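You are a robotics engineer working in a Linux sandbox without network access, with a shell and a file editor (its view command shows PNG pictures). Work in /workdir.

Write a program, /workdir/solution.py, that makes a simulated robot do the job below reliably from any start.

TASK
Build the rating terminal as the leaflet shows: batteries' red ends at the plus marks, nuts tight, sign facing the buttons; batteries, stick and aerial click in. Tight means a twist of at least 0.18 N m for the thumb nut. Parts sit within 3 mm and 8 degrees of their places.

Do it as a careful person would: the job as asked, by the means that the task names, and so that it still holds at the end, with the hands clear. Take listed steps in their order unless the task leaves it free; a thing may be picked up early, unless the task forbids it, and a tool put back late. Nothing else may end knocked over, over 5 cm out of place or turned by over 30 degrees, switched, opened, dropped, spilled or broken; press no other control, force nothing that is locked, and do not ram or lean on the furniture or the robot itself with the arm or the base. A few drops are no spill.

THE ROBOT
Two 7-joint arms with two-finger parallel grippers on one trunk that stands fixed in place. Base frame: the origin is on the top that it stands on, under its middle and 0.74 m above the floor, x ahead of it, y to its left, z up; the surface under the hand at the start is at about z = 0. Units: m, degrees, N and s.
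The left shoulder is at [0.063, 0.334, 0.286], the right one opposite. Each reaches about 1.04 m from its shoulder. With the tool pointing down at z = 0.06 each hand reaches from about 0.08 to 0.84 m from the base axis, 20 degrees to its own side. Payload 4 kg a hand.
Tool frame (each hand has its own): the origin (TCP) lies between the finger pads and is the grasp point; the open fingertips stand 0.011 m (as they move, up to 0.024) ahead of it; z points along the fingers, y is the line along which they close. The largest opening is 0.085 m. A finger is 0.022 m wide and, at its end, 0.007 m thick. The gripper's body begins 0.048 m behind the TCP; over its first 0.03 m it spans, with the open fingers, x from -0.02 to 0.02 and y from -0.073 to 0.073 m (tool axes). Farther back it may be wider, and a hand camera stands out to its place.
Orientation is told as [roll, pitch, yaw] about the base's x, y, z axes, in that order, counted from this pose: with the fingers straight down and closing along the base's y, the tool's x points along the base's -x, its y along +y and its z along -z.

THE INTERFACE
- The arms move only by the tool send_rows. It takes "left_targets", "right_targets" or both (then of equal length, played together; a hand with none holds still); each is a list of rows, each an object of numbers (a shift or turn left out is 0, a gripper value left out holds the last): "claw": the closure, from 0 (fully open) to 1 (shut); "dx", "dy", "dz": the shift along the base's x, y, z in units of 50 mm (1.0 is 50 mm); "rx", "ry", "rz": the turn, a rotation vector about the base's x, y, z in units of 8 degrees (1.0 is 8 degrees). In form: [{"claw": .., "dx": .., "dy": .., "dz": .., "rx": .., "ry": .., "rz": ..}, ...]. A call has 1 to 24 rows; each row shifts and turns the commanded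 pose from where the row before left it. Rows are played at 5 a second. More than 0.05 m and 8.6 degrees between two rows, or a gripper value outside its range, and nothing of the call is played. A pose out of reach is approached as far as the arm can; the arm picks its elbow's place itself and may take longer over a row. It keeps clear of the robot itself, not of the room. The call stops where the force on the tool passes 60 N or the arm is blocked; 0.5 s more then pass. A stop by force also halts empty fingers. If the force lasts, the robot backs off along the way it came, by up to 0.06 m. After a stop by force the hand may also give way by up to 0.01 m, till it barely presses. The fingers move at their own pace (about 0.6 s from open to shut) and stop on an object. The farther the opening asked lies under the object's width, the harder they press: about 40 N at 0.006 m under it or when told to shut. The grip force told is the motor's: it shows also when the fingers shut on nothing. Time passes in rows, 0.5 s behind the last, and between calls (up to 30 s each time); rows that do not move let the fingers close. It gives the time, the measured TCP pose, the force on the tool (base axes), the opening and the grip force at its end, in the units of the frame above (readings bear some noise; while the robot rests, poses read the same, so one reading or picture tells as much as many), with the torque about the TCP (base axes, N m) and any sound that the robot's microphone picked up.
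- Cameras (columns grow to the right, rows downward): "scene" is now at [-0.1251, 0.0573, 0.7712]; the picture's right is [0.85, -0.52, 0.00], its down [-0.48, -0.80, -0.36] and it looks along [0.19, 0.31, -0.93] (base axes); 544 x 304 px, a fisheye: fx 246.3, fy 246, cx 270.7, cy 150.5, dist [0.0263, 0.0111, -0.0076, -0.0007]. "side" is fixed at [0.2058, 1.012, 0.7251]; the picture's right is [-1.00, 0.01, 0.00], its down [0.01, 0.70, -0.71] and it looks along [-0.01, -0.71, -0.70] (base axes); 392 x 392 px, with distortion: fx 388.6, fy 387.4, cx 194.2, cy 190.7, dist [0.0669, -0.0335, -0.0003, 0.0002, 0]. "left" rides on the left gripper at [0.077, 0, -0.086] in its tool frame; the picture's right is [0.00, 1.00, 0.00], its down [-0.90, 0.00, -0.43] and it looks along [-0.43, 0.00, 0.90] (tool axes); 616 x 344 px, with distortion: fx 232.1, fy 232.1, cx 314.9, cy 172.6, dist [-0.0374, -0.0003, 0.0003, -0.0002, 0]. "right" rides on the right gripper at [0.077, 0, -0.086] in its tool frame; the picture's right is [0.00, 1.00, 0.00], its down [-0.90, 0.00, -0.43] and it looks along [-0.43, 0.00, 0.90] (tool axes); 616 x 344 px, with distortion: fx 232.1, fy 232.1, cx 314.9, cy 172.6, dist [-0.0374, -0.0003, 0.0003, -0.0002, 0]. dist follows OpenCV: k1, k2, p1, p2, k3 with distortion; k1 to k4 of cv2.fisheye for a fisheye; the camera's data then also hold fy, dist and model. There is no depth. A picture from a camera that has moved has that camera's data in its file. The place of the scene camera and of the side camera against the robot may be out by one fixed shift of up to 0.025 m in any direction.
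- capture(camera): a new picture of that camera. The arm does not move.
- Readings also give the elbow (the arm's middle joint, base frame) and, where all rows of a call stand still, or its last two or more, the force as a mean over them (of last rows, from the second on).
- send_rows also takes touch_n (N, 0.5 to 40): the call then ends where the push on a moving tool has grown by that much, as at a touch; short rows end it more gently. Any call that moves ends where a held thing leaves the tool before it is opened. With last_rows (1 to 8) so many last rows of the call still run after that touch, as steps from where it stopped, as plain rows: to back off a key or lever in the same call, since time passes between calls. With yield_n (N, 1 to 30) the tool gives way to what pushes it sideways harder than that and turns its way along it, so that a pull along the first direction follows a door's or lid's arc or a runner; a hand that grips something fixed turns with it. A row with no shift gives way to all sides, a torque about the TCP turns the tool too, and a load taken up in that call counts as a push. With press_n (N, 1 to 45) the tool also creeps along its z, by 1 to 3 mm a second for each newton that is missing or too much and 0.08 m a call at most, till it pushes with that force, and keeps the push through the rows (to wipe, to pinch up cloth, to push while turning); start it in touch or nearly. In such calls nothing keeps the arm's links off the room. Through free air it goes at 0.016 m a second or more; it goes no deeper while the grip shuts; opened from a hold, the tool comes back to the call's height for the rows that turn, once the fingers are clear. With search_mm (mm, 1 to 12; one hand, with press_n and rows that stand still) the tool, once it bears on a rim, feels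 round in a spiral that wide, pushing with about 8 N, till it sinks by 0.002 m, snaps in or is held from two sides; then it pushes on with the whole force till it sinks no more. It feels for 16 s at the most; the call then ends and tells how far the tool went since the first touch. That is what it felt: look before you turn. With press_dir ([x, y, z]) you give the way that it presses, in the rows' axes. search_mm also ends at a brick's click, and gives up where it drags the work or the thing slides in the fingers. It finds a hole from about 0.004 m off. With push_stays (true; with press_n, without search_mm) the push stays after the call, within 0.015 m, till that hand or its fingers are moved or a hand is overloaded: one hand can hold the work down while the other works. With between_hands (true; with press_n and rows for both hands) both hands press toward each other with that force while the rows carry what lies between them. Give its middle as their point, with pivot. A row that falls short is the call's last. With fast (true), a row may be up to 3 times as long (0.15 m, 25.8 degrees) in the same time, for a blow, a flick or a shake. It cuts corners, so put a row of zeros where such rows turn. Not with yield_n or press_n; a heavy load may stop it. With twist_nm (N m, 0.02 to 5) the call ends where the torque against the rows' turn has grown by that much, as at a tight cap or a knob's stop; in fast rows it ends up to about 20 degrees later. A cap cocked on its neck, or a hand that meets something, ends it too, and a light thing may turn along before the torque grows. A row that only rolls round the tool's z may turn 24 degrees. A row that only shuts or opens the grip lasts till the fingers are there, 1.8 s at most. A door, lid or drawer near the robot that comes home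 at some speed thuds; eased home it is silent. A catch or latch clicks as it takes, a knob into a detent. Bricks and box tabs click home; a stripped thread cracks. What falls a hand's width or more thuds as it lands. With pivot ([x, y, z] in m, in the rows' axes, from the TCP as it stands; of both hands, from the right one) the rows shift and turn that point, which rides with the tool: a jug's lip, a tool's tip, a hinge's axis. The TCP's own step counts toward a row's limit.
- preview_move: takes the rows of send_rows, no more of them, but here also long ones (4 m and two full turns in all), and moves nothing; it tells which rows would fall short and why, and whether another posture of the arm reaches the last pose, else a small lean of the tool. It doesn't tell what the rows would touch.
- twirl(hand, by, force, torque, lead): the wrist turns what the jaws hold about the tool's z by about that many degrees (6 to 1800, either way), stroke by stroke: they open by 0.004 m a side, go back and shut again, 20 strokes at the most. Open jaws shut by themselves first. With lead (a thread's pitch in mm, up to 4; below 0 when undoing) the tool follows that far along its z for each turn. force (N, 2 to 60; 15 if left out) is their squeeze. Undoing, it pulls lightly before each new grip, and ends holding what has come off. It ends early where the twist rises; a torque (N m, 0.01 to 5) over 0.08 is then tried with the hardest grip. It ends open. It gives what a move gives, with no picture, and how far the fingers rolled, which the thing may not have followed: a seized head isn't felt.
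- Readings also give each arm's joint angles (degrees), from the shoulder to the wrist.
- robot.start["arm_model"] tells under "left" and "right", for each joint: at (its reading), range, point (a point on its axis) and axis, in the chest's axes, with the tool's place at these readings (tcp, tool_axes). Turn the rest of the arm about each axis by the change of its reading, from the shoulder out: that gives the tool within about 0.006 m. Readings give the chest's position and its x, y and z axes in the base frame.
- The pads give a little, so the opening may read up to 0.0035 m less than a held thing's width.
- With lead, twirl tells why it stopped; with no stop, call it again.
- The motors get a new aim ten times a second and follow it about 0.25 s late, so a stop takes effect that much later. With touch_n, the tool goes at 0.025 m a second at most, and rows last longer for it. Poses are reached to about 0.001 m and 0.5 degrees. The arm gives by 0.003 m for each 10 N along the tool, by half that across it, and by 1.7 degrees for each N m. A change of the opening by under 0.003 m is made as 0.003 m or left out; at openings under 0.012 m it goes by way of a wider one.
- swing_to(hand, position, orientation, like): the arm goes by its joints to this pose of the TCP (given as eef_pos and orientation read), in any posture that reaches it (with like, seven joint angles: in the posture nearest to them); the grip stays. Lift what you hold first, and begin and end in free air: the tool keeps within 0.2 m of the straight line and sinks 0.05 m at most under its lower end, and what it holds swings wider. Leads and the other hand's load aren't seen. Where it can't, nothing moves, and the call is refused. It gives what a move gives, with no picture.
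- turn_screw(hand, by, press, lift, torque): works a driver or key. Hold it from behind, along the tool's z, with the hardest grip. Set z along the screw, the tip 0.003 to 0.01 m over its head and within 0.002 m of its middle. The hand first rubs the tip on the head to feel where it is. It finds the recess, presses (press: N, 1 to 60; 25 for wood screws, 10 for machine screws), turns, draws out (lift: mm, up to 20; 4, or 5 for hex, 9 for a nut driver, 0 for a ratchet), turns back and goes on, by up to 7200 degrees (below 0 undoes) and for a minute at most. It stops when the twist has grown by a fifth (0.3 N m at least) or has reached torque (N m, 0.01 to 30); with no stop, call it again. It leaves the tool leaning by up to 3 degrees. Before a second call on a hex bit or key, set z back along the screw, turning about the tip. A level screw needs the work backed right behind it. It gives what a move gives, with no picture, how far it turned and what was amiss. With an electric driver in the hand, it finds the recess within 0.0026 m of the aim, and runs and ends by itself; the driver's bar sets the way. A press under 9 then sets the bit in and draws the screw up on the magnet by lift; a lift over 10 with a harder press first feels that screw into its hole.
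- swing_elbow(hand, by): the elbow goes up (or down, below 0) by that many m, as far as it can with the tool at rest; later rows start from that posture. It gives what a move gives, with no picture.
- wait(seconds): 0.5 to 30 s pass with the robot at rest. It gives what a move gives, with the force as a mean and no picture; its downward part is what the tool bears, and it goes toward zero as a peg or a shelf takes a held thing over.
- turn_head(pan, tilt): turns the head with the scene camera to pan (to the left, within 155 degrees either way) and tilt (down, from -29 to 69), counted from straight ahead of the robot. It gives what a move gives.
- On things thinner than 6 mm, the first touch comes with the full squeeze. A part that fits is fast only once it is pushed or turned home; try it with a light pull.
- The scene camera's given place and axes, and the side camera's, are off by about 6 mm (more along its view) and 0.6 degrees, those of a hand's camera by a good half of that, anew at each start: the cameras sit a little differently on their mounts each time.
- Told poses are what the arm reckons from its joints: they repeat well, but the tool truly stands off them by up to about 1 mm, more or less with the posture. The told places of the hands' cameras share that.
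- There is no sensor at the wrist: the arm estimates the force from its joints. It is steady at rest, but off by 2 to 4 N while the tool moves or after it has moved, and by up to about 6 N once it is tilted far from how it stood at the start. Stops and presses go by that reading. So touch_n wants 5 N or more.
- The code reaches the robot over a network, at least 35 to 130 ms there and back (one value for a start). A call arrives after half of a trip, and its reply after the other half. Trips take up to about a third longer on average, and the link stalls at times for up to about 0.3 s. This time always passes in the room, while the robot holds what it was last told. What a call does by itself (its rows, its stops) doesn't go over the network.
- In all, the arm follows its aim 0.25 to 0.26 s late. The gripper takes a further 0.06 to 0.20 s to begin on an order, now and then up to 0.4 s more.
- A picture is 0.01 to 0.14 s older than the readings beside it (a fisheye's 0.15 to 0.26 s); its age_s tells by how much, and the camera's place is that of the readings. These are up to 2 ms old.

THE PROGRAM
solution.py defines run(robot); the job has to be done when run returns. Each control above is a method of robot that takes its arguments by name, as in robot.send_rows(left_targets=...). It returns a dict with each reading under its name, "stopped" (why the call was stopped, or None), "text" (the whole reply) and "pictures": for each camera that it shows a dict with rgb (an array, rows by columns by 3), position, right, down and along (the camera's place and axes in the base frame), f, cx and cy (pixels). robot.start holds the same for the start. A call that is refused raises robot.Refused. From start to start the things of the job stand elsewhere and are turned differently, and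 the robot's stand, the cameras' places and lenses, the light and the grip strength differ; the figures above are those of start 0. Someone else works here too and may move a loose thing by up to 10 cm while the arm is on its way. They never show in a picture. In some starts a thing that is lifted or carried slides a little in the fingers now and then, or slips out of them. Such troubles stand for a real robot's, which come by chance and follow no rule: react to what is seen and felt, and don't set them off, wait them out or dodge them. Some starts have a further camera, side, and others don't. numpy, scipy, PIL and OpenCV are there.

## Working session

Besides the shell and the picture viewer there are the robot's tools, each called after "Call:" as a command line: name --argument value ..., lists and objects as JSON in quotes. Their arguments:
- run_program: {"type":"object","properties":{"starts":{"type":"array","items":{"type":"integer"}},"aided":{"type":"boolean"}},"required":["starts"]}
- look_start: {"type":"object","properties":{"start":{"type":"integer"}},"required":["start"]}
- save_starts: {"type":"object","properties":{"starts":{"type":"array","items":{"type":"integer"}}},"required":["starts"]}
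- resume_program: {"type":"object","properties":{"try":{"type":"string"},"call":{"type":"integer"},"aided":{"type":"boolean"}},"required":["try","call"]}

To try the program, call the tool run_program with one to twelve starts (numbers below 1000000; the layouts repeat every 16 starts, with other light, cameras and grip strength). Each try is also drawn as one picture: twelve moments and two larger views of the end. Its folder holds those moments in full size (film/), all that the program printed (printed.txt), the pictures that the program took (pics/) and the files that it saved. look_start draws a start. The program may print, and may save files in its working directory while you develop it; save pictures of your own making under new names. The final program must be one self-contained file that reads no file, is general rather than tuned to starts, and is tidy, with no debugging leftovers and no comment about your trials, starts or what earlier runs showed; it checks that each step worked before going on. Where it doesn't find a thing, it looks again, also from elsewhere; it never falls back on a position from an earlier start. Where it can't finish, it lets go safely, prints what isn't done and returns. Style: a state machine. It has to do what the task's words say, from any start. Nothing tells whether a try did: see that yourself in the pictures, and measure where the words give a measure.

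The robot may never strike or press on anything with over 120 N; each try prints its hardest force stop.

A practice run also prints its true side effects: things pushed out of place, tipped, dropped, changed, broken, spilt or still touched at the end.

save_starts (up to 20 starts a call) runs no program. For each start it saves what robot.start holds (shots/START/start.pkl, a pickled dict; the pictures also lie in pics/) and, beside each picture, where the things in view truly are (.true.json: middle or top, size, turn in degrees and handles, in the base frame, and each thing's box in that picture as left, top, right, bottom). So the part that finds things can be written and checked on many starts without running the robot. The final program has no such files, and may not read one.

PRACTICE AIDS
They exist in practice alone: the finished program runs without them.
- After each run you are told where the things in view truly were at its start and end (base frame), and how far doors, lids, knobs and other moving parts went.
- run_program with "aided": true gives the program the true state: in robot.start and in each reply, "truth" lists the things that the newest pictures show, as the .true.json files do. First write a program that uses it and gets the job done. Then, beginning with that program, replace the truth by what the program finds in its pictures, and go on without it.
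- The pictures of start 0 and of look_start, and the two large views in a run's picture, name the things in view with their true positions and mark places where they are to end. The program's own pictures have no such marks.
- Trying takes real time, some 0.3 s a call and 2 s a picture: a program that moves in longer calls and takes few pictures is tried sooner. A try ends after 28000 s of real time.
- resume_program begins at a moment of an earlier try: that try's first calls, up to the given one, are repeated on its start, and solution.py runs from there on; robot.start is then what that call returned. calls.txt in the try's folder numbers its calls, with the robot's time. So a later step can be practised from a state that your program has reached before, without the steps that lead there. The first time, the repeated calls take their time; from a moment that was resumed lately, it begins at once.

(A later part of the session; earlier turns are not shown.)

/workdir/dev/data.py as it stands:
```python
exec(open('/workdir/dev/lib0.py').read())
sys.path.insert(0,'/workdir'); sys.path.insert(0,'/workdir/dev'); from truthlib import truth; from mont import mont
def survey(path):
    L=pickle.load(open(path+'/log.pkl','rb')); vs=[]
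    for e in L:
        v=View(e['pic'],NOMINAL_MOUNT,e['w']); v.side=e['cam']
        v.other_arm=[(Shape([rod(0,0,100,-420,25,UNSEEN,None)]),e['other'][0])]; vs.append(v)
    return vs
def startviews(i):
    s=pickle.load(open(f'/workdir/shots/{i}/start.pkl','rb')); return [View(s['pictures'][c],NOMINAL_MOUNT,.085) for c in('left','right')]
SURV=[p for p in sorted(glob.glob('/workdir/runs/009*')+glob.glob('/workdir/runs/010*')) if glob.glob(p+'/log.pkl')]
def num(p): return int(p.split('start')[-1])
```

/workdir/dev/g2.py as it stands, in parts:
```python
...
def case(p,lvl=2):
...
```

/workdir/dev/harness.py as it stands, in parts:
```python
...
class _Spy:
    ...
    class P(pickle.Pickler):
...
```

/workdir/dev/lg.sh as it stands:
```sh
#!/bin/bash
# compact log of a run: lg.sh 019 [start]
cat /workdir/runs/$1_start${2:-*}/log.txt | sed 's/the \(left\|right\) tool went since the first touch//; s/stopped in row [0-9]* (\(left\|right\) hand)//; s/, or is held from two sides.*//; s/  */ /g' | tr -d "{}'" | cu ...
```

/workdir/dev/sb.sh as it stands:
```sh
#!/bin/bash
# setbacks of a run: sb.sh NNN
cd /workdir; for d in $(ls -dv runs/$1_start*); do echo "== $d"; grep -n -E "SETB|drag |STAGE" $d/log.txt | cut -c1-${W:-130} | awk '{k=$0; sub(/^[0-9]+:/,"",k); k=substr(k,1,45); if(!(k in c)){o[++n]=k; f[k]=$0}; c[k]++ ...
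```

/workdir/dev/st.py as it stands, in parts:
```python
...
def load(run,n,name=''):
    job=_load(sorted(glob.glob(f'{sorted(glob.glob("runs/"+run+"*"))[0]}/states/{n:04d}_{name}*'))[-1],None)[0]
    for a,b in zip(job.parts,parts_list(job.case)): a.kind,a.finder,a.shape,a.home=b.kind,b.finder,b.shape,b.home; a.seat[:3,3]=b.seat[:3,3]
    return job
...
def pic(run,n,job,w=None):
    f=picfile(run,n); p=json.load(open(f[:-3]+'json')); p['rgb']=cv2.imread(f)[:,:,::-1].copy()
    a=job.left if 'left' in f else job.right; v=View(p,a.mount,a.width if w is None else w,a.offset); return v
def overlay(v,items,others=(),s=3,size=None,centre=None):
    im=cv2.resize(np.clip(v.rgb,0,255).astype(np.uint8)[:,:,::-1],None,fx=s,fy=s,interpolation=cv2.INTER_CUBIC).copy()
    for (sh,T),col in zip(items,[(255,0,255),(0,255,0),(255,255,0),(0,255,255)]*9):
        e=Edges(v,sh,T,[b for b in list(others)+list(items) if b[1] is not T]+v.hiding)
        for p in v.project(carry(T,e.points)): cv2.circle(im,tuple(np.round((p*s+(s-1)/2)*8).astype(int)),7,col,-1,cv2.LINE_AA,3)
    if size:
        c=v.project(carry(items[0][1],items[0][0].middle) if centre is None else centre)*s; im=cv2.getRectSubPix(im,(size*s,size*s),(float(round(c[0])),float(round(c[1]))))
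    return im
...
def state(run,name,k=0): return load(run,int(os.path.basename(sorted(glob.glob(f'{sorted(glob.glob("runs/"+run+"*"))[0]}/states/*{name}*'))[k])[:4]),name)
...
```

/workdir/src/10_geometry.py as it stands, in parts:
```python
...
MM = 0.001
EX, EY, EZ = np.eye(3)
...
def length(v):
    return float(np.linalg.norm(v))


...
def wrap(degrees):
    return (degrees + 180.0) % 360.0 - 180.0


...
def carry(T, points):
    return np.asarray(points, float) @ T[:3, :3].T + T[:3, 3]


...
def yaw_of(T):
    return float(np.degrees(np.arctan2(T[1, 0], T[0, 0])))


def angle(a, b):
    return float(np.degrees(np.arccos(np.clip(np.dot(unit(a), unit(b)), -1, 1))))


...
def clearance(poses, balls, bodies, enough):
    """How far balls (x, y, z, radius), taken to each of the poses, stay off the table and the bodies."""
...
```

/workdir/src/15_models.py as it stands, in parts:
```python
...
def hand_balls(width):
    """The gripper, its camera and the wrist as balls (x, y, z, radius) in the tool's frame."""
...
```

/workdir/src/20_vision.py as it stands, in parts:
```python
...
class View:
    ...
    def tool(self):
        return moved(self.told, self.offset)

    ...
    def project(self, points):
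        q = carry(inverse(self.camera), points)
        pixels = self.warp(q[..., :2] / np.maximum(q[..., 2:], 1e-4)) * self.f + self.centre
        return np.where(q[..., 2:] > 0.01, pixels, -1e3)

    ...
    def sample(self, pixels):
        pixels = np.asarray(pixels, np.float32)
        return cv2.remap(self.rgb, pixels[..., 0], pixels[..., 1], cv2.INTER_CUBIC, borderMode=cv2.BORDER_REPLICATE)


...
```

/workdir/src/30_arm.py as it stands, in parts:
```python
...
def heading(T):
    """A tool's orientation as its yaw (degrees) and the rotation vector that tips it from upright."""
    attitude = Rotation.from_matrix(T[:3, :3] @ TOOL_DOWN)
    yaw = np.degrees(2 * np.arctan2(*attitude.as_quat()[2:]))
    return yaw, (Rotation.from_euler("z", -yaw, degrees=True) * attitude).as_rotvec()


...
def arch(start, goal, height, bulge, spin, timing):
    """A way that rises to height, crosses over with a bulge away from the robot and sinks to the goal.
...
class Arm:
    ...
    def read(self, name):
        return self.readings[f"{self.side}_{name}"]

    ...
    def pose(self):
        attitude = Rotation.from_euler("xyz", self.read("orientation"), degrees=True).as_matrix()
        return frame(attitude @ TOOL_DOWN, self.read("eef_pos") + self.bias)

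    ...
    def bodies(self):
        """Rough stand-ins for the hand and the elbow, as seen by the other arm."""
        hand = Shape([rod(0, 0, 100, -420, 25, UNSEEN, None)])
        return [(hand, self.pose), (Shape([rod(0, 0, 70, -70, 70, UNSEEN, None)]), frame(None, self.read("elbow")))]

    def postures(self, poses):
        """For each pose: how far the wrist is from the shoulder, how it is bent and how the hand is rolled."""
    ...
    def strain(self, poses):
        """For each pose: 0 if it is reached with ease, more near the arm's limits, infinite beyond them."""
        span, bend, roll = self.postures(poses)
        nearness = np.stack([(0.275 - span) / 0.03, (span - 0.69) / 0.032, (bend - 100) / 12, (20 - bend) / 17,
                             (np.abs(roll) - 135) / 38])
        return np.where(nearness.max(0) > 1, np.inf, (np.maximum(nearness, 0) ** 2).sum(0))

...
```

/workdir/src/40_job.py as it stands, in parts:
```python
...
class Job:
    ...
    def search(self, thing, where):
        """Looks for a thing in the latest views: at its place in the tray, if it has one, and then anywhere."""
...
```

Call:
run_program --starts '[19,20,21,24]' --aided true

```text
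start 19: the program ran to its end; ended at 1713 s after 979 calls; force stops 0; side effects: none; picture: runs/033_start19/film.png
truly, at the start (base frame, m): terminal case middle [0.242, 0.405, 0.022], turned -100.0 degrees; switch board middle [0.396, 0.703, 0.02], turned -89.0 degrees; face plate middle [0.209, 0.749, 0.025], turned -172.0 degrees; one-star button middle [0.215, 0.025, 0.02], turned -90.0 degrees; two-star button middle [0.107, 0.253, 0.015], turned 16.0 degrees; three-star button middle [0.088, -0.053, 0.015], turned -139.0 degrees; four-star button middle [0.215, 0.125, 0.02], turned -90.0 degrees; five-star button middle [0.025, 0.151, 0.015], turned 33.0 degrees; counter sign middle [0.38, 0.075, 0.05], turned -90.0 degrees; battery middle [0.412, 0.267, 0.007], turned -108.0 degrees; battery middle [0.368, 0.337, 0.007], turned -83.0 degrees; battery middle [0.452, 0.032, 0.007], turned -25.0 degrees; thumb nut middle [0.323, 0.12, 0.019], turned -90.0 degrees; thumb nut middle [0.326, -0.021, 0.019], turned -106.0 degrees; memory stick middle [0.37, 0.165, 0.025], turned -90.0 degrees; aerial middle [0.37, -0.015, 0.052], turned -90.0 degrees
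truly, at the end (base frame, m): terminal case middle [0.242, 0.404, 0.022], turned -100.0 degrees; switch board middle [0.209, 0.41, 0.018], turned -100.0 degrees; face plate middle [0.242, 0.405, 0.04], turned -100.0 degrees; one-star button middle [0.223, 0.493, 0.032], turned 80.0 degrees; two-star button middle [0.216, 0.452, 0.032], turned 127.0 degrees; three-star button middle [0.209, 0.411, 0.032], turned -13.0 degrees; four-star button middle [0.202, 0.369, 0.032], turned -42.0 degrees; five-star button middle [0.195, 0.328, 0.032], turned 39.0 degrees; counter sign middle [0.38, 0.075, 0.05], turned -90.0 degrees; battery middle [0.277, 0.398, 0.019], turned -100.0 degrees; battery middle [0.289, 0.464, 0.019], turned -101.0 degrees; battery middle [0.266, 0.332, 0.019], turned -99.0 degrees; thumb nut middle [0.259, 0.287, 0.041], turned -91.0 degrees; thumb nut middle [0.296, 0.51, 0.041], turned -53.0 degrees; memory stick middle [0.374, 0.401, 0.005], turned -109.0 degrees; aerial middle [0.37, -0.015, 0.052], turned -90.0 degrees
Not done: memory stick, aerial, sign (no grasp takes the memory stick further).
fitted 12 time 1712.5

start 20: the program ran to its end; ended at 1641 s after 889 calls; force stops 0; side effects: none; picture: runs/033_start20/film.png
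truly, at the start (base frame, m): terminal case middle [0.305, 0.256, 0.022], turned -91.0 degrees; switch board middle [0.361, 0.526, 0.02], turned -87.0 degrees; face plate middle [0.206, 0.604, 0.022], turned 115.0 degrees; one-star button middle [0.042, 0.072, 0.015], turned -179.0 degrees; two-star button middle [0.105, 0.058, 0.015], turned -18.0 degrees; three-star button middle [0.131, -0.147, 0.015], turned 149.0 degrees; four-star button middle [0.215, 0.025, 0.02], turned -90.0 degrees; five-star button middle [0.215, -0.025, 0.02], turned -90.0 degrees; counter sign middle [0.38, -0.025, 0.05], turned -90.0 degrees; battery middle [0.129, 0.229, 0.007], turned 129.0 degrees; battery middle [0.321, -0.211, 0.007], turned 94.0 degrees; battery middle [0.275, 0.052, 0.019], turned 173.0 degrees; thumb nut middle [0.334, 0.05, 0.019], turned 5.0 degrees; thumb nut middle [0.333, -0.108, 0.019], turned 16.0 degrees; memory stick middle [0.37, 0.065, 0.025], turned -90.0 degrees; aerial middle [0.37, -0.115, 0.052], turned -90.0 degrees
truly, at the end (base frame, m): terminal case middle [0.305, 0.256, 0.022], turned -91.0 degrees; switch board middle [0.271, 0.257, 0.018], turned -91.0 degrees; face plate middle [0.305, 0.256, 0.04], turned -91.0 degrees; one-star button middle [0.271, 0.341, 0.032], turned -90.0 degrees; two-star button middle [0.271, 0.299, 0.032], turned -19.0 degrees; three-star button middle [0.271, 0.257, 0.032], turned 178.0 degrees; four-star button middle [0.27, 0.215, 0.032], turned -75.0 degrees; five-star button middle [0.27, 0.173, 0.032], turned -75.0 degrees; counter sign middle [0.38, -0.025, 0.05], turned -90.0 degrees; battery middle [0.34, 0.188, 0.019], turned -92.0 degrees; battery middle [0.342, 0.322, 0.019], turned -91.0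 degrees; battery middle [0.341, 0.255, 0.019], turned -90.0 degrees; thumb nut middle [0.339, 0.142, 0.041], turned -23.0 degrees; thumb nut middle [0.343, 0.368, 0.041], turned 39.0 degrees; memory stick middle [0.146, 0.232, 0.009], turned -150.0 degrees; aerial middle [0.37, -0.115, 0.052], turned -90.0 degrees
Not done: memory stick, aerial, sign (the left arm has no way there).
fitted 12 time 1641.0

start 21: the program ran to its end; ended at 1419 s after 818 calls; force stops 0; side effects: none; picture: runs/033_start21/film.png
truly, at the start (base frame, m): terminal case middle [0.32, 0.218, 0.022], turned 73.0 degrees; switch board middle [0.348, 0.581, 0.02], turned -76.0 degrees; face plate middle [0.224, 0.551, 0.024], turned -76.0 degrees; one-star button middle [0.215, -0.125, 0.02], turned -90.0 degrees; two-star button middle [0.121, 0.106, 0.015], turned 30.0 degrees; three-star button middle [0.287, -0.288, 0.015], turned -73.0 degrees; four-star button middle [0.173, -0.033, 0.015], turned 96.0 degrees; five-star button middle [0.126, -0.088, 0.015], turned 70.0 degrees; counter sign middle [0.38, -0.075, 0.05], turned -90.0 degrees; battery middle [0.123, -0.212, 0.007], turned 158.0 degrees; battery middle [0.302, 0.021, 0.019], turned 41.0 degrees; battery middle [0.455, -0.143, 0.007], turned 129.0 degrees; thumb nut middle [0.346, -0.056, 0.019], turned 29.0 degrees; thumb nut middle [0.291, -0.222, 0.007], turned -170.0 degrees; memory stick middle [0.37, 0.015, 0.025], turned -90.0 degrees; aerial middle [0.37, -0.165, 0.052], turned -90.0 degrees
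truly, at the end (base frame, m): terminal case middle [0.319, 0.219, 0.022], turned 73.0 degrees; switch board middle [0.351, 0.209, 0.018], turned -107.0 degrees; face plate middle [0.319, 0.22, 0.04], turned 73.0 degrees; one-star button middle [0.327, 0.129, 0.032], turned -63.0 degrees; two-star button middle [0.339, 0.169, 0.032], turned 15.0 degrees; three-star button middle [0.351, 0.21, 0.032], turned 1.0 degrees; four-star button middle [0.364, 0.25, 0.032], turned 41.0 degrees; five-star button middle [0.376, 0.29, 0.032], turned -172.0 degrees; counter sign middle [0.38, -0.075, 0.05], turned -90.0 degrees; battery middle [0.284, 0.229, 0.019], turned 74.0 degrees; battery middle [0.265, 0.165, 0.019], turned 73.0 degrees; battery middle [0.303, 0.294, 0.019], turned 72.0 degrees; thumb nut middle [0.252, 0.121, 0.041], turned 78.0 degrees; thumb nut middle [0.316, 0.338, 0.041], turned -156.0 degrees; memory stick middle [0.317, 0.063, 0.005], turned 99.0 degrees; aerial middle [0.37, -0.165, 0.052], turned -90.0 degrees
Not done: memory stick, aerial, sign (no grasp takes the memory stick further).
fitted 12 time 1419.3

start 24: the program ran to its end; ended at 1854 s after 1248 calls; force stops 0; side effects: none; picture: runs/033_start24/film.png
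truly, at the start (base frame, m): terminal case middle [0.245, 0.167, 0.022], turned -94.0 degrees; switch board middle [0.347, 0.507, 0.02], turned -86.0 degrees; face plate middle [0.173, 0.565, 0.023], turned 121.0 degrees; one-star button middle [0.202, -0.243, 0.015], turned 13.0 degrees; two-star button middle [0.102, -0.009, 0.015], turned 130.0 degrees; three-star button middle [0.354, -0.305, 0.015], turned -130.0 degrees; four-star button middle [0.23, -0.077, 0.02], turned -86.0 degrees; five-star button middle [0.07, -0.111, 0.015], turned -94.0 degrees; counter sign middle [0.398, -0.116, 0.05], turned -86.0 degrees; battery middle [0.245, -0.017, 0.019], turned -172.0 degrees; battery middle [0.124, 0.037, 0.007], turned 24.0 degrees; battery middle [0.466, -0.184, 0.007], turned -101.0 degrees; thumb nut middle [0.338, -0.075, 0.019], turned -86.0 degrees; thumb nut middle [0.37, -0.156, 0.019], turned -164.0 degrees; memory stick middle [0.382, -0.027, 0.025], turned -86.0 degrees; aerial middle [0.394, -0.207, 0.052], turned -86.0 degrees
truly, at the end (base frame, m): terminal case middle [0.244, 0.167, 0.022], turned -94.0 degrees; switch board middle [0.21, 0.169, 0.018], turned -94.0 degrees; face plate middle [0.243, 0.167, 0.04], turned -94.0 degrees; one-star button middle [0.216, 0.253, 0.032], turned -24.0 degrees; two-star button middle [0.213, 0.211, 0.032], turned -165.0 degrees; three-star button middle [0.21, 0.169, 0.032], turned -59.0 degrees; four-star button middle [0.207, 0.127, 0.032], turned -75.0 degrees; five-star button middle [0.204, 0.085, 0.032], turned -67.0 degrees; counter sign middle [0.42, 0.059, 0.035], turned -87.0 degrees; battery middle [0.285, 0.231, 0.019], turned -93.0 degrees; battery middle [0.28, 0.165, 0.019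], turned -94.0 degrees; battery middle [0.275, 0.098, 0.019], turned -93.0 degrees; thumb nut middle [0.272, 0.052, 0.041], turned -100.0 degrees; thumb nut middle [0.288, 0.277, 0.041], turned -109.0 degrees; memory stick middle [0.294, 0.232, 0.06], turned -95.0 degrees; aerial middle [0.284, 0.097, 0.078], turned -6.0 degrees
Not done: sign (the sign was not found).
fitted 14 time 1853.9
```

```bash
cd /workdir; dev/sb.sh 033; for s in 19 20 21; do echo "== $s"; W=150 dev/lg.sh 033 $s | sed -n '/DROP/,$p' | grep -v "swing" | head -24; done
```

```text
== runs/033_start19
1x 75:  !! SETBACK stopped in row 5 (left hand): the held thing left the tool; the commanded pose is now the measured one
1x 85:     move left STAGE [384. 316.   7.] cost 8.2 tilt 0,0 open 61,61 [  0.33  17.1  -26.97]
1x 286:     move right STAGE [372. 292.   7.] cost 0.3 tilt 1,0 open 38,38 [ 0.7  72.73 -3.36]
1x 345:  !! SETBACK forced drop
1x 355:     move right STAGE [382.43 310.06   4.3 ] cost 5.8 tilt 1,0 open 54,54 [ 0.7  72.62 86.06]
1x 357:  !! SETBACK the memory stick is not in the hand
1x 363:     move right STAGE [ 313.57 -158.06    4.3 ] cost 6.0 tilt 0,0 open 54,54 [  0.33  16.21 113.12]
1x 373:     move right STAGE [ 334.43 -121.94    4.3 ] cost 10.6 tilt 1,0 open 29,29 [ 0.32 15.99 24.86]
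1x 381:  !! SETBACK stopped in row 6 (right hand): the held thing left the tool; the commanded pose is now the measured one
1x 387:     move right STAGE [ 385.58 -121.94    8.7 ] cost 4.0 tilt 1,0 open 21,21 [  0.39  24.94 -90.5 ]
1x 401:     move right STAGE [373.58 322.06   8.7 ] cost 4.9 tilt 0,0 open 21,21 [   0.71   76.48 -122.38]
1x 445:  !! SETBACK the memory stick does not click in
3x 466:  !! SETBACK the memory stick did not go in
5x 509:  !! SETBACK no grasp takes the memory stick further
== runs/033_start20
1x 59:  !! SETBACK the battery is not in the hand
1x 96:  !! SETBACK the fingers met something on the way to the battery
1x 106:  !! SETBACK no grasp takes the battery further
1x 383:  !! SETBACK forced drop
1x 389:     move right STAGE [123.15 232.     8.7 ] cost 4.9 tilt 1,0 open 21,21 [  0.57  49.1  -79.8 ]
1x 404:     move right STAGE [ 473.94 -117.57    8.7 ] cost 3.4 tilt 0,0 open 21,21 [  0.48  36.91 -54.27]
1x 430:     move right STAGE [162.06 242.42   8.7 ] cost 3.6 tilt 3,0 open 21,21 [  0.57  47.96 -52.15]
11x 444:  !! SETBACK the left arm has no way there
== runs/033_start21
1x 116:  !! SETBACK the switch board is not in the hand
1x 294:     move right STAGE [480. -44.   7.] cost 0.6 tilt 15,15 open 38,38 [  0.59  64.82 -14.07]
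1x 335:  !! SETBACK forced drop
14x 340:  !! SETBACK no grasp takes the memory stick further
== runs/033_start24
1x 248:  !! SETBACK the face plate is not in the hand
3x 319:  !! SETBACK forced drop
14x 391:  !! SETBACK the sign was not found
== 19
 ** DROP memory stick [323.25 363.62 109.51]
 #637 1211.2 r wait seconds: 0.5 z 332.0 F [1.8, 0.6, -0.8] w 0.0392 0.2
 #638 1212.3 l 1  z 111.8 F [0.4, -1.5, 0.0] w 0.0 32.5
 !! SETBACK forced drop
[638 t=1212.3] recover 
 #639 1214.0 r wait seconds: 1 z 332.0 F [1.7, 0.7, -0.9] w 0.0392 0.1
[641 t=1216.5] seek memory stick 
[649 t=1227.0] approach memory stick 
[660 t=1243.8] pick [311.86 304.66 4.3 ] tip90 | memory stick [4.1 7.3 0.7] t90 
 move right STAGE [382.43 310.06 4.3 ] cost 5.8 tilt 1,0 open 54,54 [ 0.7 72.62 86.06]
 #666 1257.8 r 1  z 28.5 F [1.1, 0.0, 2.9] w 0.0352 39.6
 !! SETBACK the memory stick is not in the hand
[667 t=1257.8] recover 
 #668 1259.6 r wait seconds: 1 z 28.5 F [0.9, -0.4, 3.0] w 0.0352 39.9
[670 t=1262.1] seek memory stick 
[679 t=1275.1] approach memory stick 
[688 t=1290.0] pick [313.07 309. 4.16] tip90 | memory stick [ 0.9 -2. 0.8] t90 
 move right STAGE [ 313.57 -158.06 4.3 ] cost 6.0 tilt 0,0 open 54,54 [ 0.33 16.21 113.12]
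 #694 1306.1 r 1  z 25.2 F [1.5, -1.6, 0.9] w 0.0424 39.2
 fit#695 held q=0.66 d [ 1.5 -0.3 0.1] [-0.1 0.4 0.6]
 fit#698 held q=0.57 d [-0. -0.2 -0.2] [-0.1 3.3 0.3]
 fit#698 held q=0.76 d [ 0.1 -0.1 -0.1] [0.5 8.3 0.1]
[701 t=1319.8] set_down 
 fit#702 held q=0.88 d [ 0.1 -0.1 0.1] [-0.4 -2.8 0.2]
== 20
 ** DROP memory stick [350.39 321.84 115.05]
 #718 1365.0 r wait seconds: 0.5 z 330.8 F [0.3, -0.8, -0.5] w 0.0404 0.0
 #719 1366.0 l 1  z 115.4 F [0.8, -2.7, -1.0] w 0.0 25.9
 !! SETBACK forced drop
[719 t=1366.0] recover 
 #720 1367.5 r wait seconds: 1 z 330.8 F [0.4, -0.9, -0.4] w 0.0404 0.1
[722 t=1369.8] seek memory stick 
[728 t=1375.1] approach memory stick 
[737 t=1387.5] pick [388.72 268.42 8.48] tip90 | memory stick [ 8.3 -6.4 0.5] t90 
 move right STAGE [123.15 232. 8.7 ] cost 4.9 tilt 1,0 open 21,21 [ 0.57 49.1 -79.8 ]
 #743 1401.4 r 1  z 27.9 F [2.2, 0.0, 0.7] w 0.0092 32.1
 fit#744 held q=0.36 d [-1. 0. -0.] [ 0.1 0. -0.5]
 fit#744 held q=0.42 d [-0.6 0. -0.7] [-0.1 -3. -0.4]
 fit#747 held q=0.55 d [-0.1 -0. -0.2] [-0.1 0.9 0.9]
 fit#747 held q=0.54 d [-0.3 0. -0.1] [-0.4 1.3 0.9]
[750 t=1417.2] set_down 
 fit#751 held q=0.53 d [-0. -0. 0.2] [-0. -0.2 0.2]
 fit#751 held q=0.63 d [-0.7 -0.1 -0.9] [-1.5 5.4 -0.1]
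 #753 1424.1 r 24 touch_n: 6 z 27.8 F [1.6, -1.2, 0.5] w 0.0088 31.3 : TOUCH
[755 t=1426.3] approach memory stick 
[763 t=1439.9] pick [136.1 227.76 8.71] tip90 | memory stick [1.9 0.2 0.3] t90 
 move right STAGE [ 473.94 -117.57 8.7 ] cost 3.4 tilt 0,0 open 21,21 [ 0.48 36.91 -54.27]
 #770 1449.8 r 1  z 29.7 F [0.9, 1.2, 1.0] w 0.0088 31.4
 fit#771 held q=0.57 d [2.4 0.3 0.1] [-0.1 -0.1 0.6]
== 21
 ** DROP memory stick [339.29 56.33 103.16]
 #628 1142.7 r wait seconds: 0.5 z 330.4 F [0.7, 0.8, 0.6] w 0.038 0.0
 #629 1143.6 l 1  z 103.6 F [-0.1, -0.1, 1.9] w 0.0 35.6
 !! SETBACK forced drop
[629 t=1143.6] recover 
 #630 1145.2 r wait seconds: 1 z 330.4 F [0.7, 0.9, 0.6] w 0.038 0.1
[632 t=1147.7] seek memory stick 
[638 t=1152.0] approach memory stick 
 !! SETBACK no grasp takes the memory stick further
[638 t=1152.0] recover 
[638 t=1152.0] seek memory stick 
[644 t=1162.7] approach memory stick 
 !! SETBACK no grasp takes the memory stick further
[644 t=1162.7] recover 
[644 t=1162.7] seek memory stick 
 cpu 5
[682 t=1207.7] approach memory stick 
 !! SETBACK no grasp takes the memory stick further
[682 t=1207.7] recover 
[682 t=1207.7] seek memory stick 
[688 t=1220.8] approach memory stick 
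 !! SETBACK no grasp takes the memory stick further
[688 t=1220.8] recover 
[688 t=1220.8] seek memory stick 
```

```bash
cd /workdir; cat > dev/pv.py <<'EOF'
# pv.py run n [run n ...] : overlay of the part at the saved state with call number n
import sys; A=sys.argv[:]
exec(open('/workdir/dev/st.py').read())
ims=[]
for run,n in zip(A[1::2],A[2::2]):
    job=load(run,int(n)); t=job.part; P=t.pose
    if P is None: P=job.search(t,job.table)
    c=t.last_seen if P is None else carry(P,t.shape.middle)
    print(run,n,t.name,c*1e3,None if P is None else round(angle(P[:3,2],EZ)))
    for v in (job.views*2)[:2]:
        s=int(os.environ.get('S',70)); im=overlay(v,[(t.shape,P)] if P is not None else [],job.bodies(t),s=4,size=s,centre=c)
        ims.append(cv2.resize(im,(280,280),interpolation=cv2.INTER_AREA))
while len(ims)%4: ims.append(ims[0]*0)
cv2.imwrite('/tmp/a.png',np.vstack([np.hstack(ims[i:i+4]) for i in range(0,len(ims),4)]))
EOF
ls runs/033_start21/states | tail -32 | head -8 | tr '\n' ' '; S=90 python dev/pv.py 033_start19 660 033_start19 688 033_start20 737 033_start21 644
```

```text
0584_tighten.pkl 0607_choose.pkl 0614_pick.pkl 0629_recover.pkl 0632_choose.pkl 0638_choose.pkl 0638_recover.pkl 0644_choose.pkl 033_start19 660 memory stick [311.86 304.66   4.3 ] 90
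033_start19 688 memory stick [313.07 309.     4.16] 90
033_start20 737 memory stick [388.72 268.42   8.48] 90
033_start21 644 memory stick [317.3   61.93   4.09] 90
```

View /tmp/a.png

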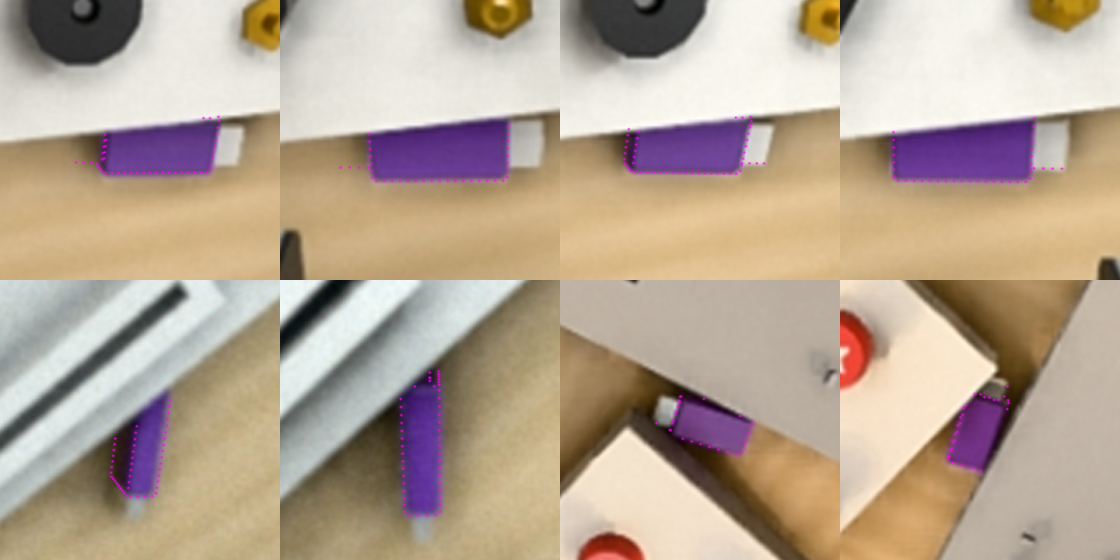

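```bash
cd /workdir; W=170 dev/lg.sh 033 19 | sed -n '366,512p' | grep -v "swing\|wait\|recover" | cut -c1-140 | awk 'NR<=200' | grep -v "fit#.*guide" | head -90; echo; W=190 dev/lg.sh 033 20 | sed -n '432,447p'
```

```text
 fit#698 held q=0.57 d [-0. -0.2 -0.2] [-0.1 3.3 0.3]
 fit#698 held q=0.76 d [ 0.1 -0.1 -0.1] [0.5 8.3 0.1]
[701 t=1319.8] set_down 
 fit#702 held q=0.88 d [ 0.1 -0.1 0.1] [-0.4 -2.8 0.2]
 #704 1324.9 r 24 touch_n: 6 z 25.4 F [0.8, 1.0, 1.9] w 0.0424 39.1 : TOUCH
[706 t=1327.2] approach memory stick 
[713 t=1334.3] pick [ 325. -139.83 3.12] tip91 | memory stick [-0. -1.2 1.9] t90 
 move right STAGE [ 334.43 -121.94 4.3 ] cost 10.6 tilt 1,0 open 29,29 [ 0.32 15.99 24.86]
 #722 1351.8 r 1  z 24.4 F [2.2, 0.5, 1.3] w 0.018 39.7
 fit#723 held q=0.93 d [-1.1 -0. -0. ] [-0.1 -1.6 0.3]
 fit#726 held q=0.86 d [ 0. -0. -0.1] [ 0. -0.7 -0.1]
 #728 1356.5 r 24  z 70.4 F [0.5, -0.8, -0.7] w 0.0 29.0 : the held thing left the tool; the commanded pose is now the measured one
 !! SETBACK : the held thing left the tool; the commanded pose is now the measured one
[731 t=1360.8] seek memory stick 
[737 t=1367.3] approach memory stick 
[744 t=1374.0] pick [398.04 -81.04 8.15] tip90 | memory stick [ 1. -1. 0.9] t90 
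 move right STAGE [ 385.58 -121.94 8.7 ] cost 4.0 tilt 1,0 open 21,21 [ 0.39 24.94 -90.5 ]
 #750 1382.4 r 1  z 28.0 F [0.8, 0.3, 1.6] w 0.0092 39.6
 fit#751 held q=0.67 d [-0.5 0.1 0. ] [-0.1 -0.5 -0.6]
 fit#754 held q=0.91 d [-0.1 -0. 0.1] [ 0.3 -0.2 0.2]
[756 t=1390.2] set_down 
 fit#757 held q=0.87 d [-0.1 -0. -0.1] [ 0.2 -0.7 0.2]
 #759 1395.3 r 24 touch_n: 6 z 28.2 F [1.9, -0.1, 1.0] w 0.0088 40.1 : TOUCH
[761 t=1397.6] approach memory stick 
[769 t=1405.1] seek memory stick 
[775 t=1414.5] approach memory stick 
[782 t=1423.7] seek memory stick 
[788 t=1432.8] approach memory stick 
[795 t=1439.2] pick [ 323.62 -139.88 8.23] tip90 | memory stick [ 0.4 -1.1 0.8] t90 
 move right STAGE [373.58 322.06 8.7 ] cost 4.9 tilt 0,0 open 21,21 [ 0.71 76.48 -122.38]
 #801 1449.8 r 1  z 28.4 F [1.4, 0.1, 1.6] w 0.0088 39.2
 fit#802 held q=0.63 d [1.8 0. 0.1] [-0. 0. 0.4]
 fit#802 held q=0.76 d [ 1. -0.1 0.5] [-0.4 4.2 0. ]
 fit#802 held q=0.00 d [0. 0. 0.] [-0. 0. 0.]
 fit#805 held q=0.75 d [ 0.1 -0. 0.3] [ 0. -0.7 -0.3]
[808 t=1463.2] set_down 
 fit#809 held q=0.74 d [-0.2 0. -0.1] [-0. 0.9 -0. ]
 #811 1468.5 r 24 touch_n: 6 z 28.5 F [0.0, -0.4, 1.9] w 0.0088 39.6 : TOUCH
[813 t=1470.8] approach memory stick 
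[822 t=1482.4] pick [371.92 304.48 7.64] tip91 | memory stick [ 0.1 -0.5 1.4] t90 
 move left seat cost 16.3 tilt 46,45 open 21,21 [ 0.46 72.2 13.73]
 #831 1499.1 l 1  z 26.5 F [-1.7, 1.4, -0.5] w 0.0088 39.5
 fit#832 held q=0.89 d [-0.2 0.1 0. ] [ 0.2 -0. -0.1]
 fit#835 held q=0.93 d [-0.1 -0.1 -0.2] [-0. -0.7 -0.1]
 fit#839 held q=0.91 d [0. 0.1 0. ] [ 0.1 -0. 0.1]
 #841 1511.6 l 5 touch_n: 9 z 97.3 F [-2.2, 0.7, -1.3] w 0.0088 39.7
 fit#842 held q=0.91 d [-0. 0. 0.] [ 0.1 -0. -0. ]
 #844 1513.8 l 2 touch_n: 9 z 91.3 F [-1.8, 1.4, -1.3] w 0.0088 40.1
 fit#845 held q=0.90 d [0. 0. 0.] [-0. -0. 0.2]
[846 t=1514.9] insert short 10.4
 #847 1516.8 l 10 touch_n: 6 z 88.1 F [-1.8, 1.4, -1.0] w 0.0088 39.6 : TOUCH
 #848 1518.0 l 3 press_n: 7 z 88.0 F [-2.5, 1.5, 9.4] w 0.0088 40.2
 #849 1534.9 l 3 press_n: 10, search_mm: 3.5 z 88.0 F [-2.4, -2.2, 7.0] w 0.0088 39.9 : [-0.0017, 0.001, -0.0002]
 #850 1536.5 l 5 press_n: 25 z 87.9 F [-4.1, -0.5, 24.5] w 0.0088 40.0
 #851 1538.2 l 5 press_n: 36 z 87.6 F [-5.0, -0.7, 36.9] w 0.0088 40.0
 #852 1539.8 l 5 press_n: 45 z 85.2 F [-4.2, 0.2, 42.0] w 0.0088 39.6
[858 t=1544.9] release short 0.4
[860 t=1547.2] approach memory stick 
[869 t=1555.0] push_home 
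 #874 1567.5 l 1  z 146.8 F [-1.5, 1.6, 0.1] w 0.0 31.7
 #875 1571.9 l 22 touch_n: 6 z 113.4 F [-0.3, 0.0, -0.1] w 0.0 29.9 : TOUCH
 #876 1573.5 l 5 press_n: 25 z 113.4 F [-3.2, -3.4, 25.7] w 0.0 29.9
 #877 1575.2 l 5 press_n: 36 z 113.4 F [-4.0, -5.5, 36.3] w 0.0 30.1
 #878 1576.8 l 5 press_n: 45 z 113.0 F [-4.3, -7.2, 47.0] w 0.0 29.2
 !! SETBACK the memory stick does not click in
[884 t=1582.2] approach memory stick 
 cpu 4
[891 t=1588.3] pick [295.59 471.77 59.07] tip1 | memory stick [ 3.4 -1.8 8.9] t0 
 move left seat cost 3.0 tilt 1,0 open 29,29 [ 0.3 26.28 -39.44]
 #897 1598.8 l 1  z 92.4 F [0.4, 1.1, -0.1] w 0.0184 39.5
 fit#898 held q=0.45 d [-1.9 -0.1 -0.1] [ 0.3 -0.2 -0.4]
 fit#898 held q=0.76 d [-2.4 -0.3 -1.6] [-0.4 13.1 2.4]
 fit#901 held q=0.75 d [0.3 0.1 0.2] [-0.4 1.3 0.7]
 fit#904 held q=0.87 d [0.2 0. 0.1] [-0.2 0.6 -0. ]
 #906 1606.1 l 5 touch_n: 9 z 109.8 F [-1.6, -0.2, -0.8] w 0.018 40.0
 fit#907 held q=0.74 d [ 0.3 -0. -0.2] [-0. -0.7 -0.4]
 #909 1608.3 l 2 touch_n: 9 z 103.2 F [-1.4, 1.4, -0.5] w 0.018 39.9
[909 t=1608.3] insert short 9.7
 #910 1610.8 l 10 touch_n: 6 z 95.1 F [0.2, 0.0, -1.2] w 0.018 39.5 : TOUCH
 #911 1612.4 l 5 press_n: 25 z 95.1 F [-4.3, -2.9, 25.4] w 0.018 39.7
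 #912 1614.1 l 5 press_n: 36 z 94.8 F [-5.2, -3.2, 35.5] w 0.018 39.6
 #913 1615.7 l 5 press_n: 45 z 85.4 F [-4.5, -4.5, 39.8] w 0.018 39.9
 !! SETBACK the memory stick did not go in
 fit#922 held q=0.02 d [-0.1 -0. -0.3] [0. 0.1 0. ]
 fit#922 held q=0.02 d [-0.2 -0. -0.2] [ 0.6 1. -0. ]
 fit#925 held q=0.02 d [-0.3 0. -0.6] [-0. 0.1 0.1]
 fit#925 held q=0.58 d [-6.4 -0.1 -5.4] [-0.5 -1.7 0.5]
 #927 1632.2 l 4 touch_n: 9 z 109.2 F [-0.1, -0.3, -1.0] w 0.018 40.0
 fit#928 held q=0.10 d [ 0.8 -0.1 1.4] [ 0.4 -0. -0.3]
 fit#928 held q=0.51 d [-0.6 0.1 -0.3] [ -0.9 -20.2 0. ]

 fit#844 held q=0.64 d [1.2 0. 0. ] [ 0.2 0.4 -0.1]
 fit#844 held q=0.71 d [1.1 0.2 1.2] [ 0.6 2.5 -0.6]
 fit#844 held q=0.69 d [-2. -0.1 -1.2] [ 0.4 3.8 -0.7]
 fit#847 held q=0.65 d [0.1 0. 0.4] [ 0.4 1.3 -0.2]
 fit#847 held q=0.69 d [0.2 0. 0.9] [ 0.8 2.4 -0.2]
[849 t=1549.5] set_down 
 fit#850 held q=0.66 d [-0. -0. 0.4] [-0.2 1.7 0.1]
 #852 1554.7 r 24 touch_n: 6 z 29.6 F [1.4, 0.5, 1.2] w 0.0088 32.4 : TOUCH
[854 t=1556.8] approach memory stick 
 noway left 0 ways [0.24 0.66 0.33] 240 -> [0.12 0.22 0.08] 30 [ 0.52 78.69 -1.39 0.26 44.35 0.75] [ -4. 19. 78. 94. -18. 82. 24.]
 #859 swing l [ 0. 10. 0. 100. 0. 70. 0.] [-34. -0. 33. -7. -5. 9. 8.] [ 0.7 0.2 -0.8]
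 noway left 0 ways [0.24 0.66 0.33] 240 -> [0.12 0.22 0.08] 30 [ 0.52 78.68 -1.3 0.26 44.35 0.75] [-34. 10. 33. 93. -5. 79. 8.]
 !! SETBACK the left arm has no way there
 cpu 8
[859 t=1570.4] recover 
 #861 swing l [ 0. 10. 0. 100. 0. 70. 0.] [-34. -0. 33. -7. -6. 9. 8.] [ 0.7 0.2 -0.8]
```

```bash
cd /workdir; S=110 python dev/pv.py 033_start19 891 033_start19 869; cp /tmp/a.png /tmp/b.png; cat > /tmp/t.py <<'EOF'
exec(open('/workdir/dev/st.py').read())
job=load('033_start19',846); t=job.part
ims=[]
for n in (832,839,845):
    v=pic('033_start19',n,job); P=v.tool@job.held
    ims.append(cv2.resize(overlay(v,[(t.shape,P)],job.bodies(t),s=3,size=150),(373,373),interpolation=cv2.INTER_AREA))
b=cv2.imread('/tmp/b.png'); r=np.hstack(ims); cv2.imwrite('/tmp/a.png',np.vstack([b[:,:1119],r]))
print(job.held, yaw_of(job.case.pose), yaw_of(job.goal), (job.arm.pose@job.held)[:3,:3])
EOF
python /tmp/t.py
```

```text
033_start19 891 memory stick [295.59 471.77  59.07] 1
033_start19 869 memory stick [297.91 466.87  58.82] 2
[[-0.72  0.   -0.7   0.02]
 [-0.    1.    0.01 -0.  ]
 [ 0.7   0.01 -0.72  0.04]
 [ 0.    0.    0.    1.  ]] -99.7315759706119 -99.73157597071163 [[-0.17  0.98 -0.  ]
 [-0.98 -0.17 -0.01]
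 [-0.01 -0.    1.  ]]
```

View /tmp/a.png

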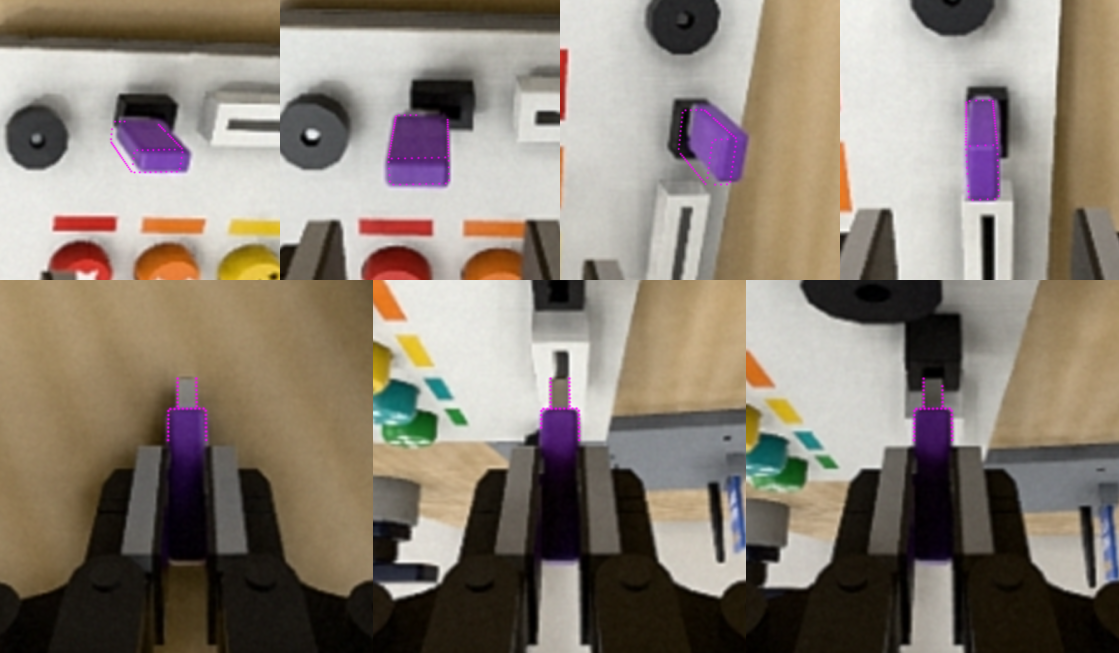

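```bash
cd /workdir; cat > /tmp/t.py <<'EOF'
exec(open('/workdir/dev/st.py').read())
job=state('032_start14','recover',-3); t=job.part; t.pose=None
P=job.search(t,job.table); ims=[]
pts=np.stack(np.meshgrid(np.arange(-40,40,.25),[-2.1],np.arange(80,-5,-.25),indexing='ij'),-1)[:,0].transpose(1,0,2)*MM
for v in sorted(job.views,key=lambda v:length(v.eye-P[:3,3]))[:2]:
    ims.append(np.clip(v.sample(v.project(carry(P,pts))),0,255).astype(np.uint8)[:,:,::-1])
job=state('033_start24','recover',-3)
c=np.array([.42,.059,.035])
for v in sorted(job.views,key=lambda v:length(v.eye-c))[:2]: ims.append(cv2.resize(overlay(v,[],[],s=2,size=170,centre=c),(340,340)))
cv2.imwrite('/tmp/a.png',np.hstack(ims))
side,aim,goal,Ts,load,onward,rd=pickle.load(open(sorted(glob.glob('runs/033_start20/states/*noway*'))[1],'rb'))
job=state('033_start20','recover',-3); arm=job.left; balls=hand_balls(.04); bodies=job.bodies()+job.right.bodies
print(goal, arm.strain([goal]), clearance([goal],balls,bodies,.05))
spin=wrap(heading(goal)[0]-heading(aim)[0])
for h,b,tm in ((0,0,None),(0,.07,None),(0,.15,0.5),(0,.15,0),(0,.15,1)):
  for d in (spin,spin-np.copysign(360,spin)):
    w=arch(aim,goal,h,b,d,tm); p=np.array(arm.postures(w)); print(b,tm,round(d),np.isinf(arm.strain(w)).sum(),p.min(1),p.max(1),round(clearance(w,balls,bodies,.05),3))
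EOF
python /tmp/t.py
```

```text
Traceback (most recent call last):
  File "/tmp/t.py", line 12, in <module>
    job=state('033_start20','recover',-3); arm=job.left; balls=hand_balls(.04); bodies=job.bodies()+job.right.bodies
  File "<string>", line 41, in state
TypeError: 'numpy.ndarray' object is not callable
```

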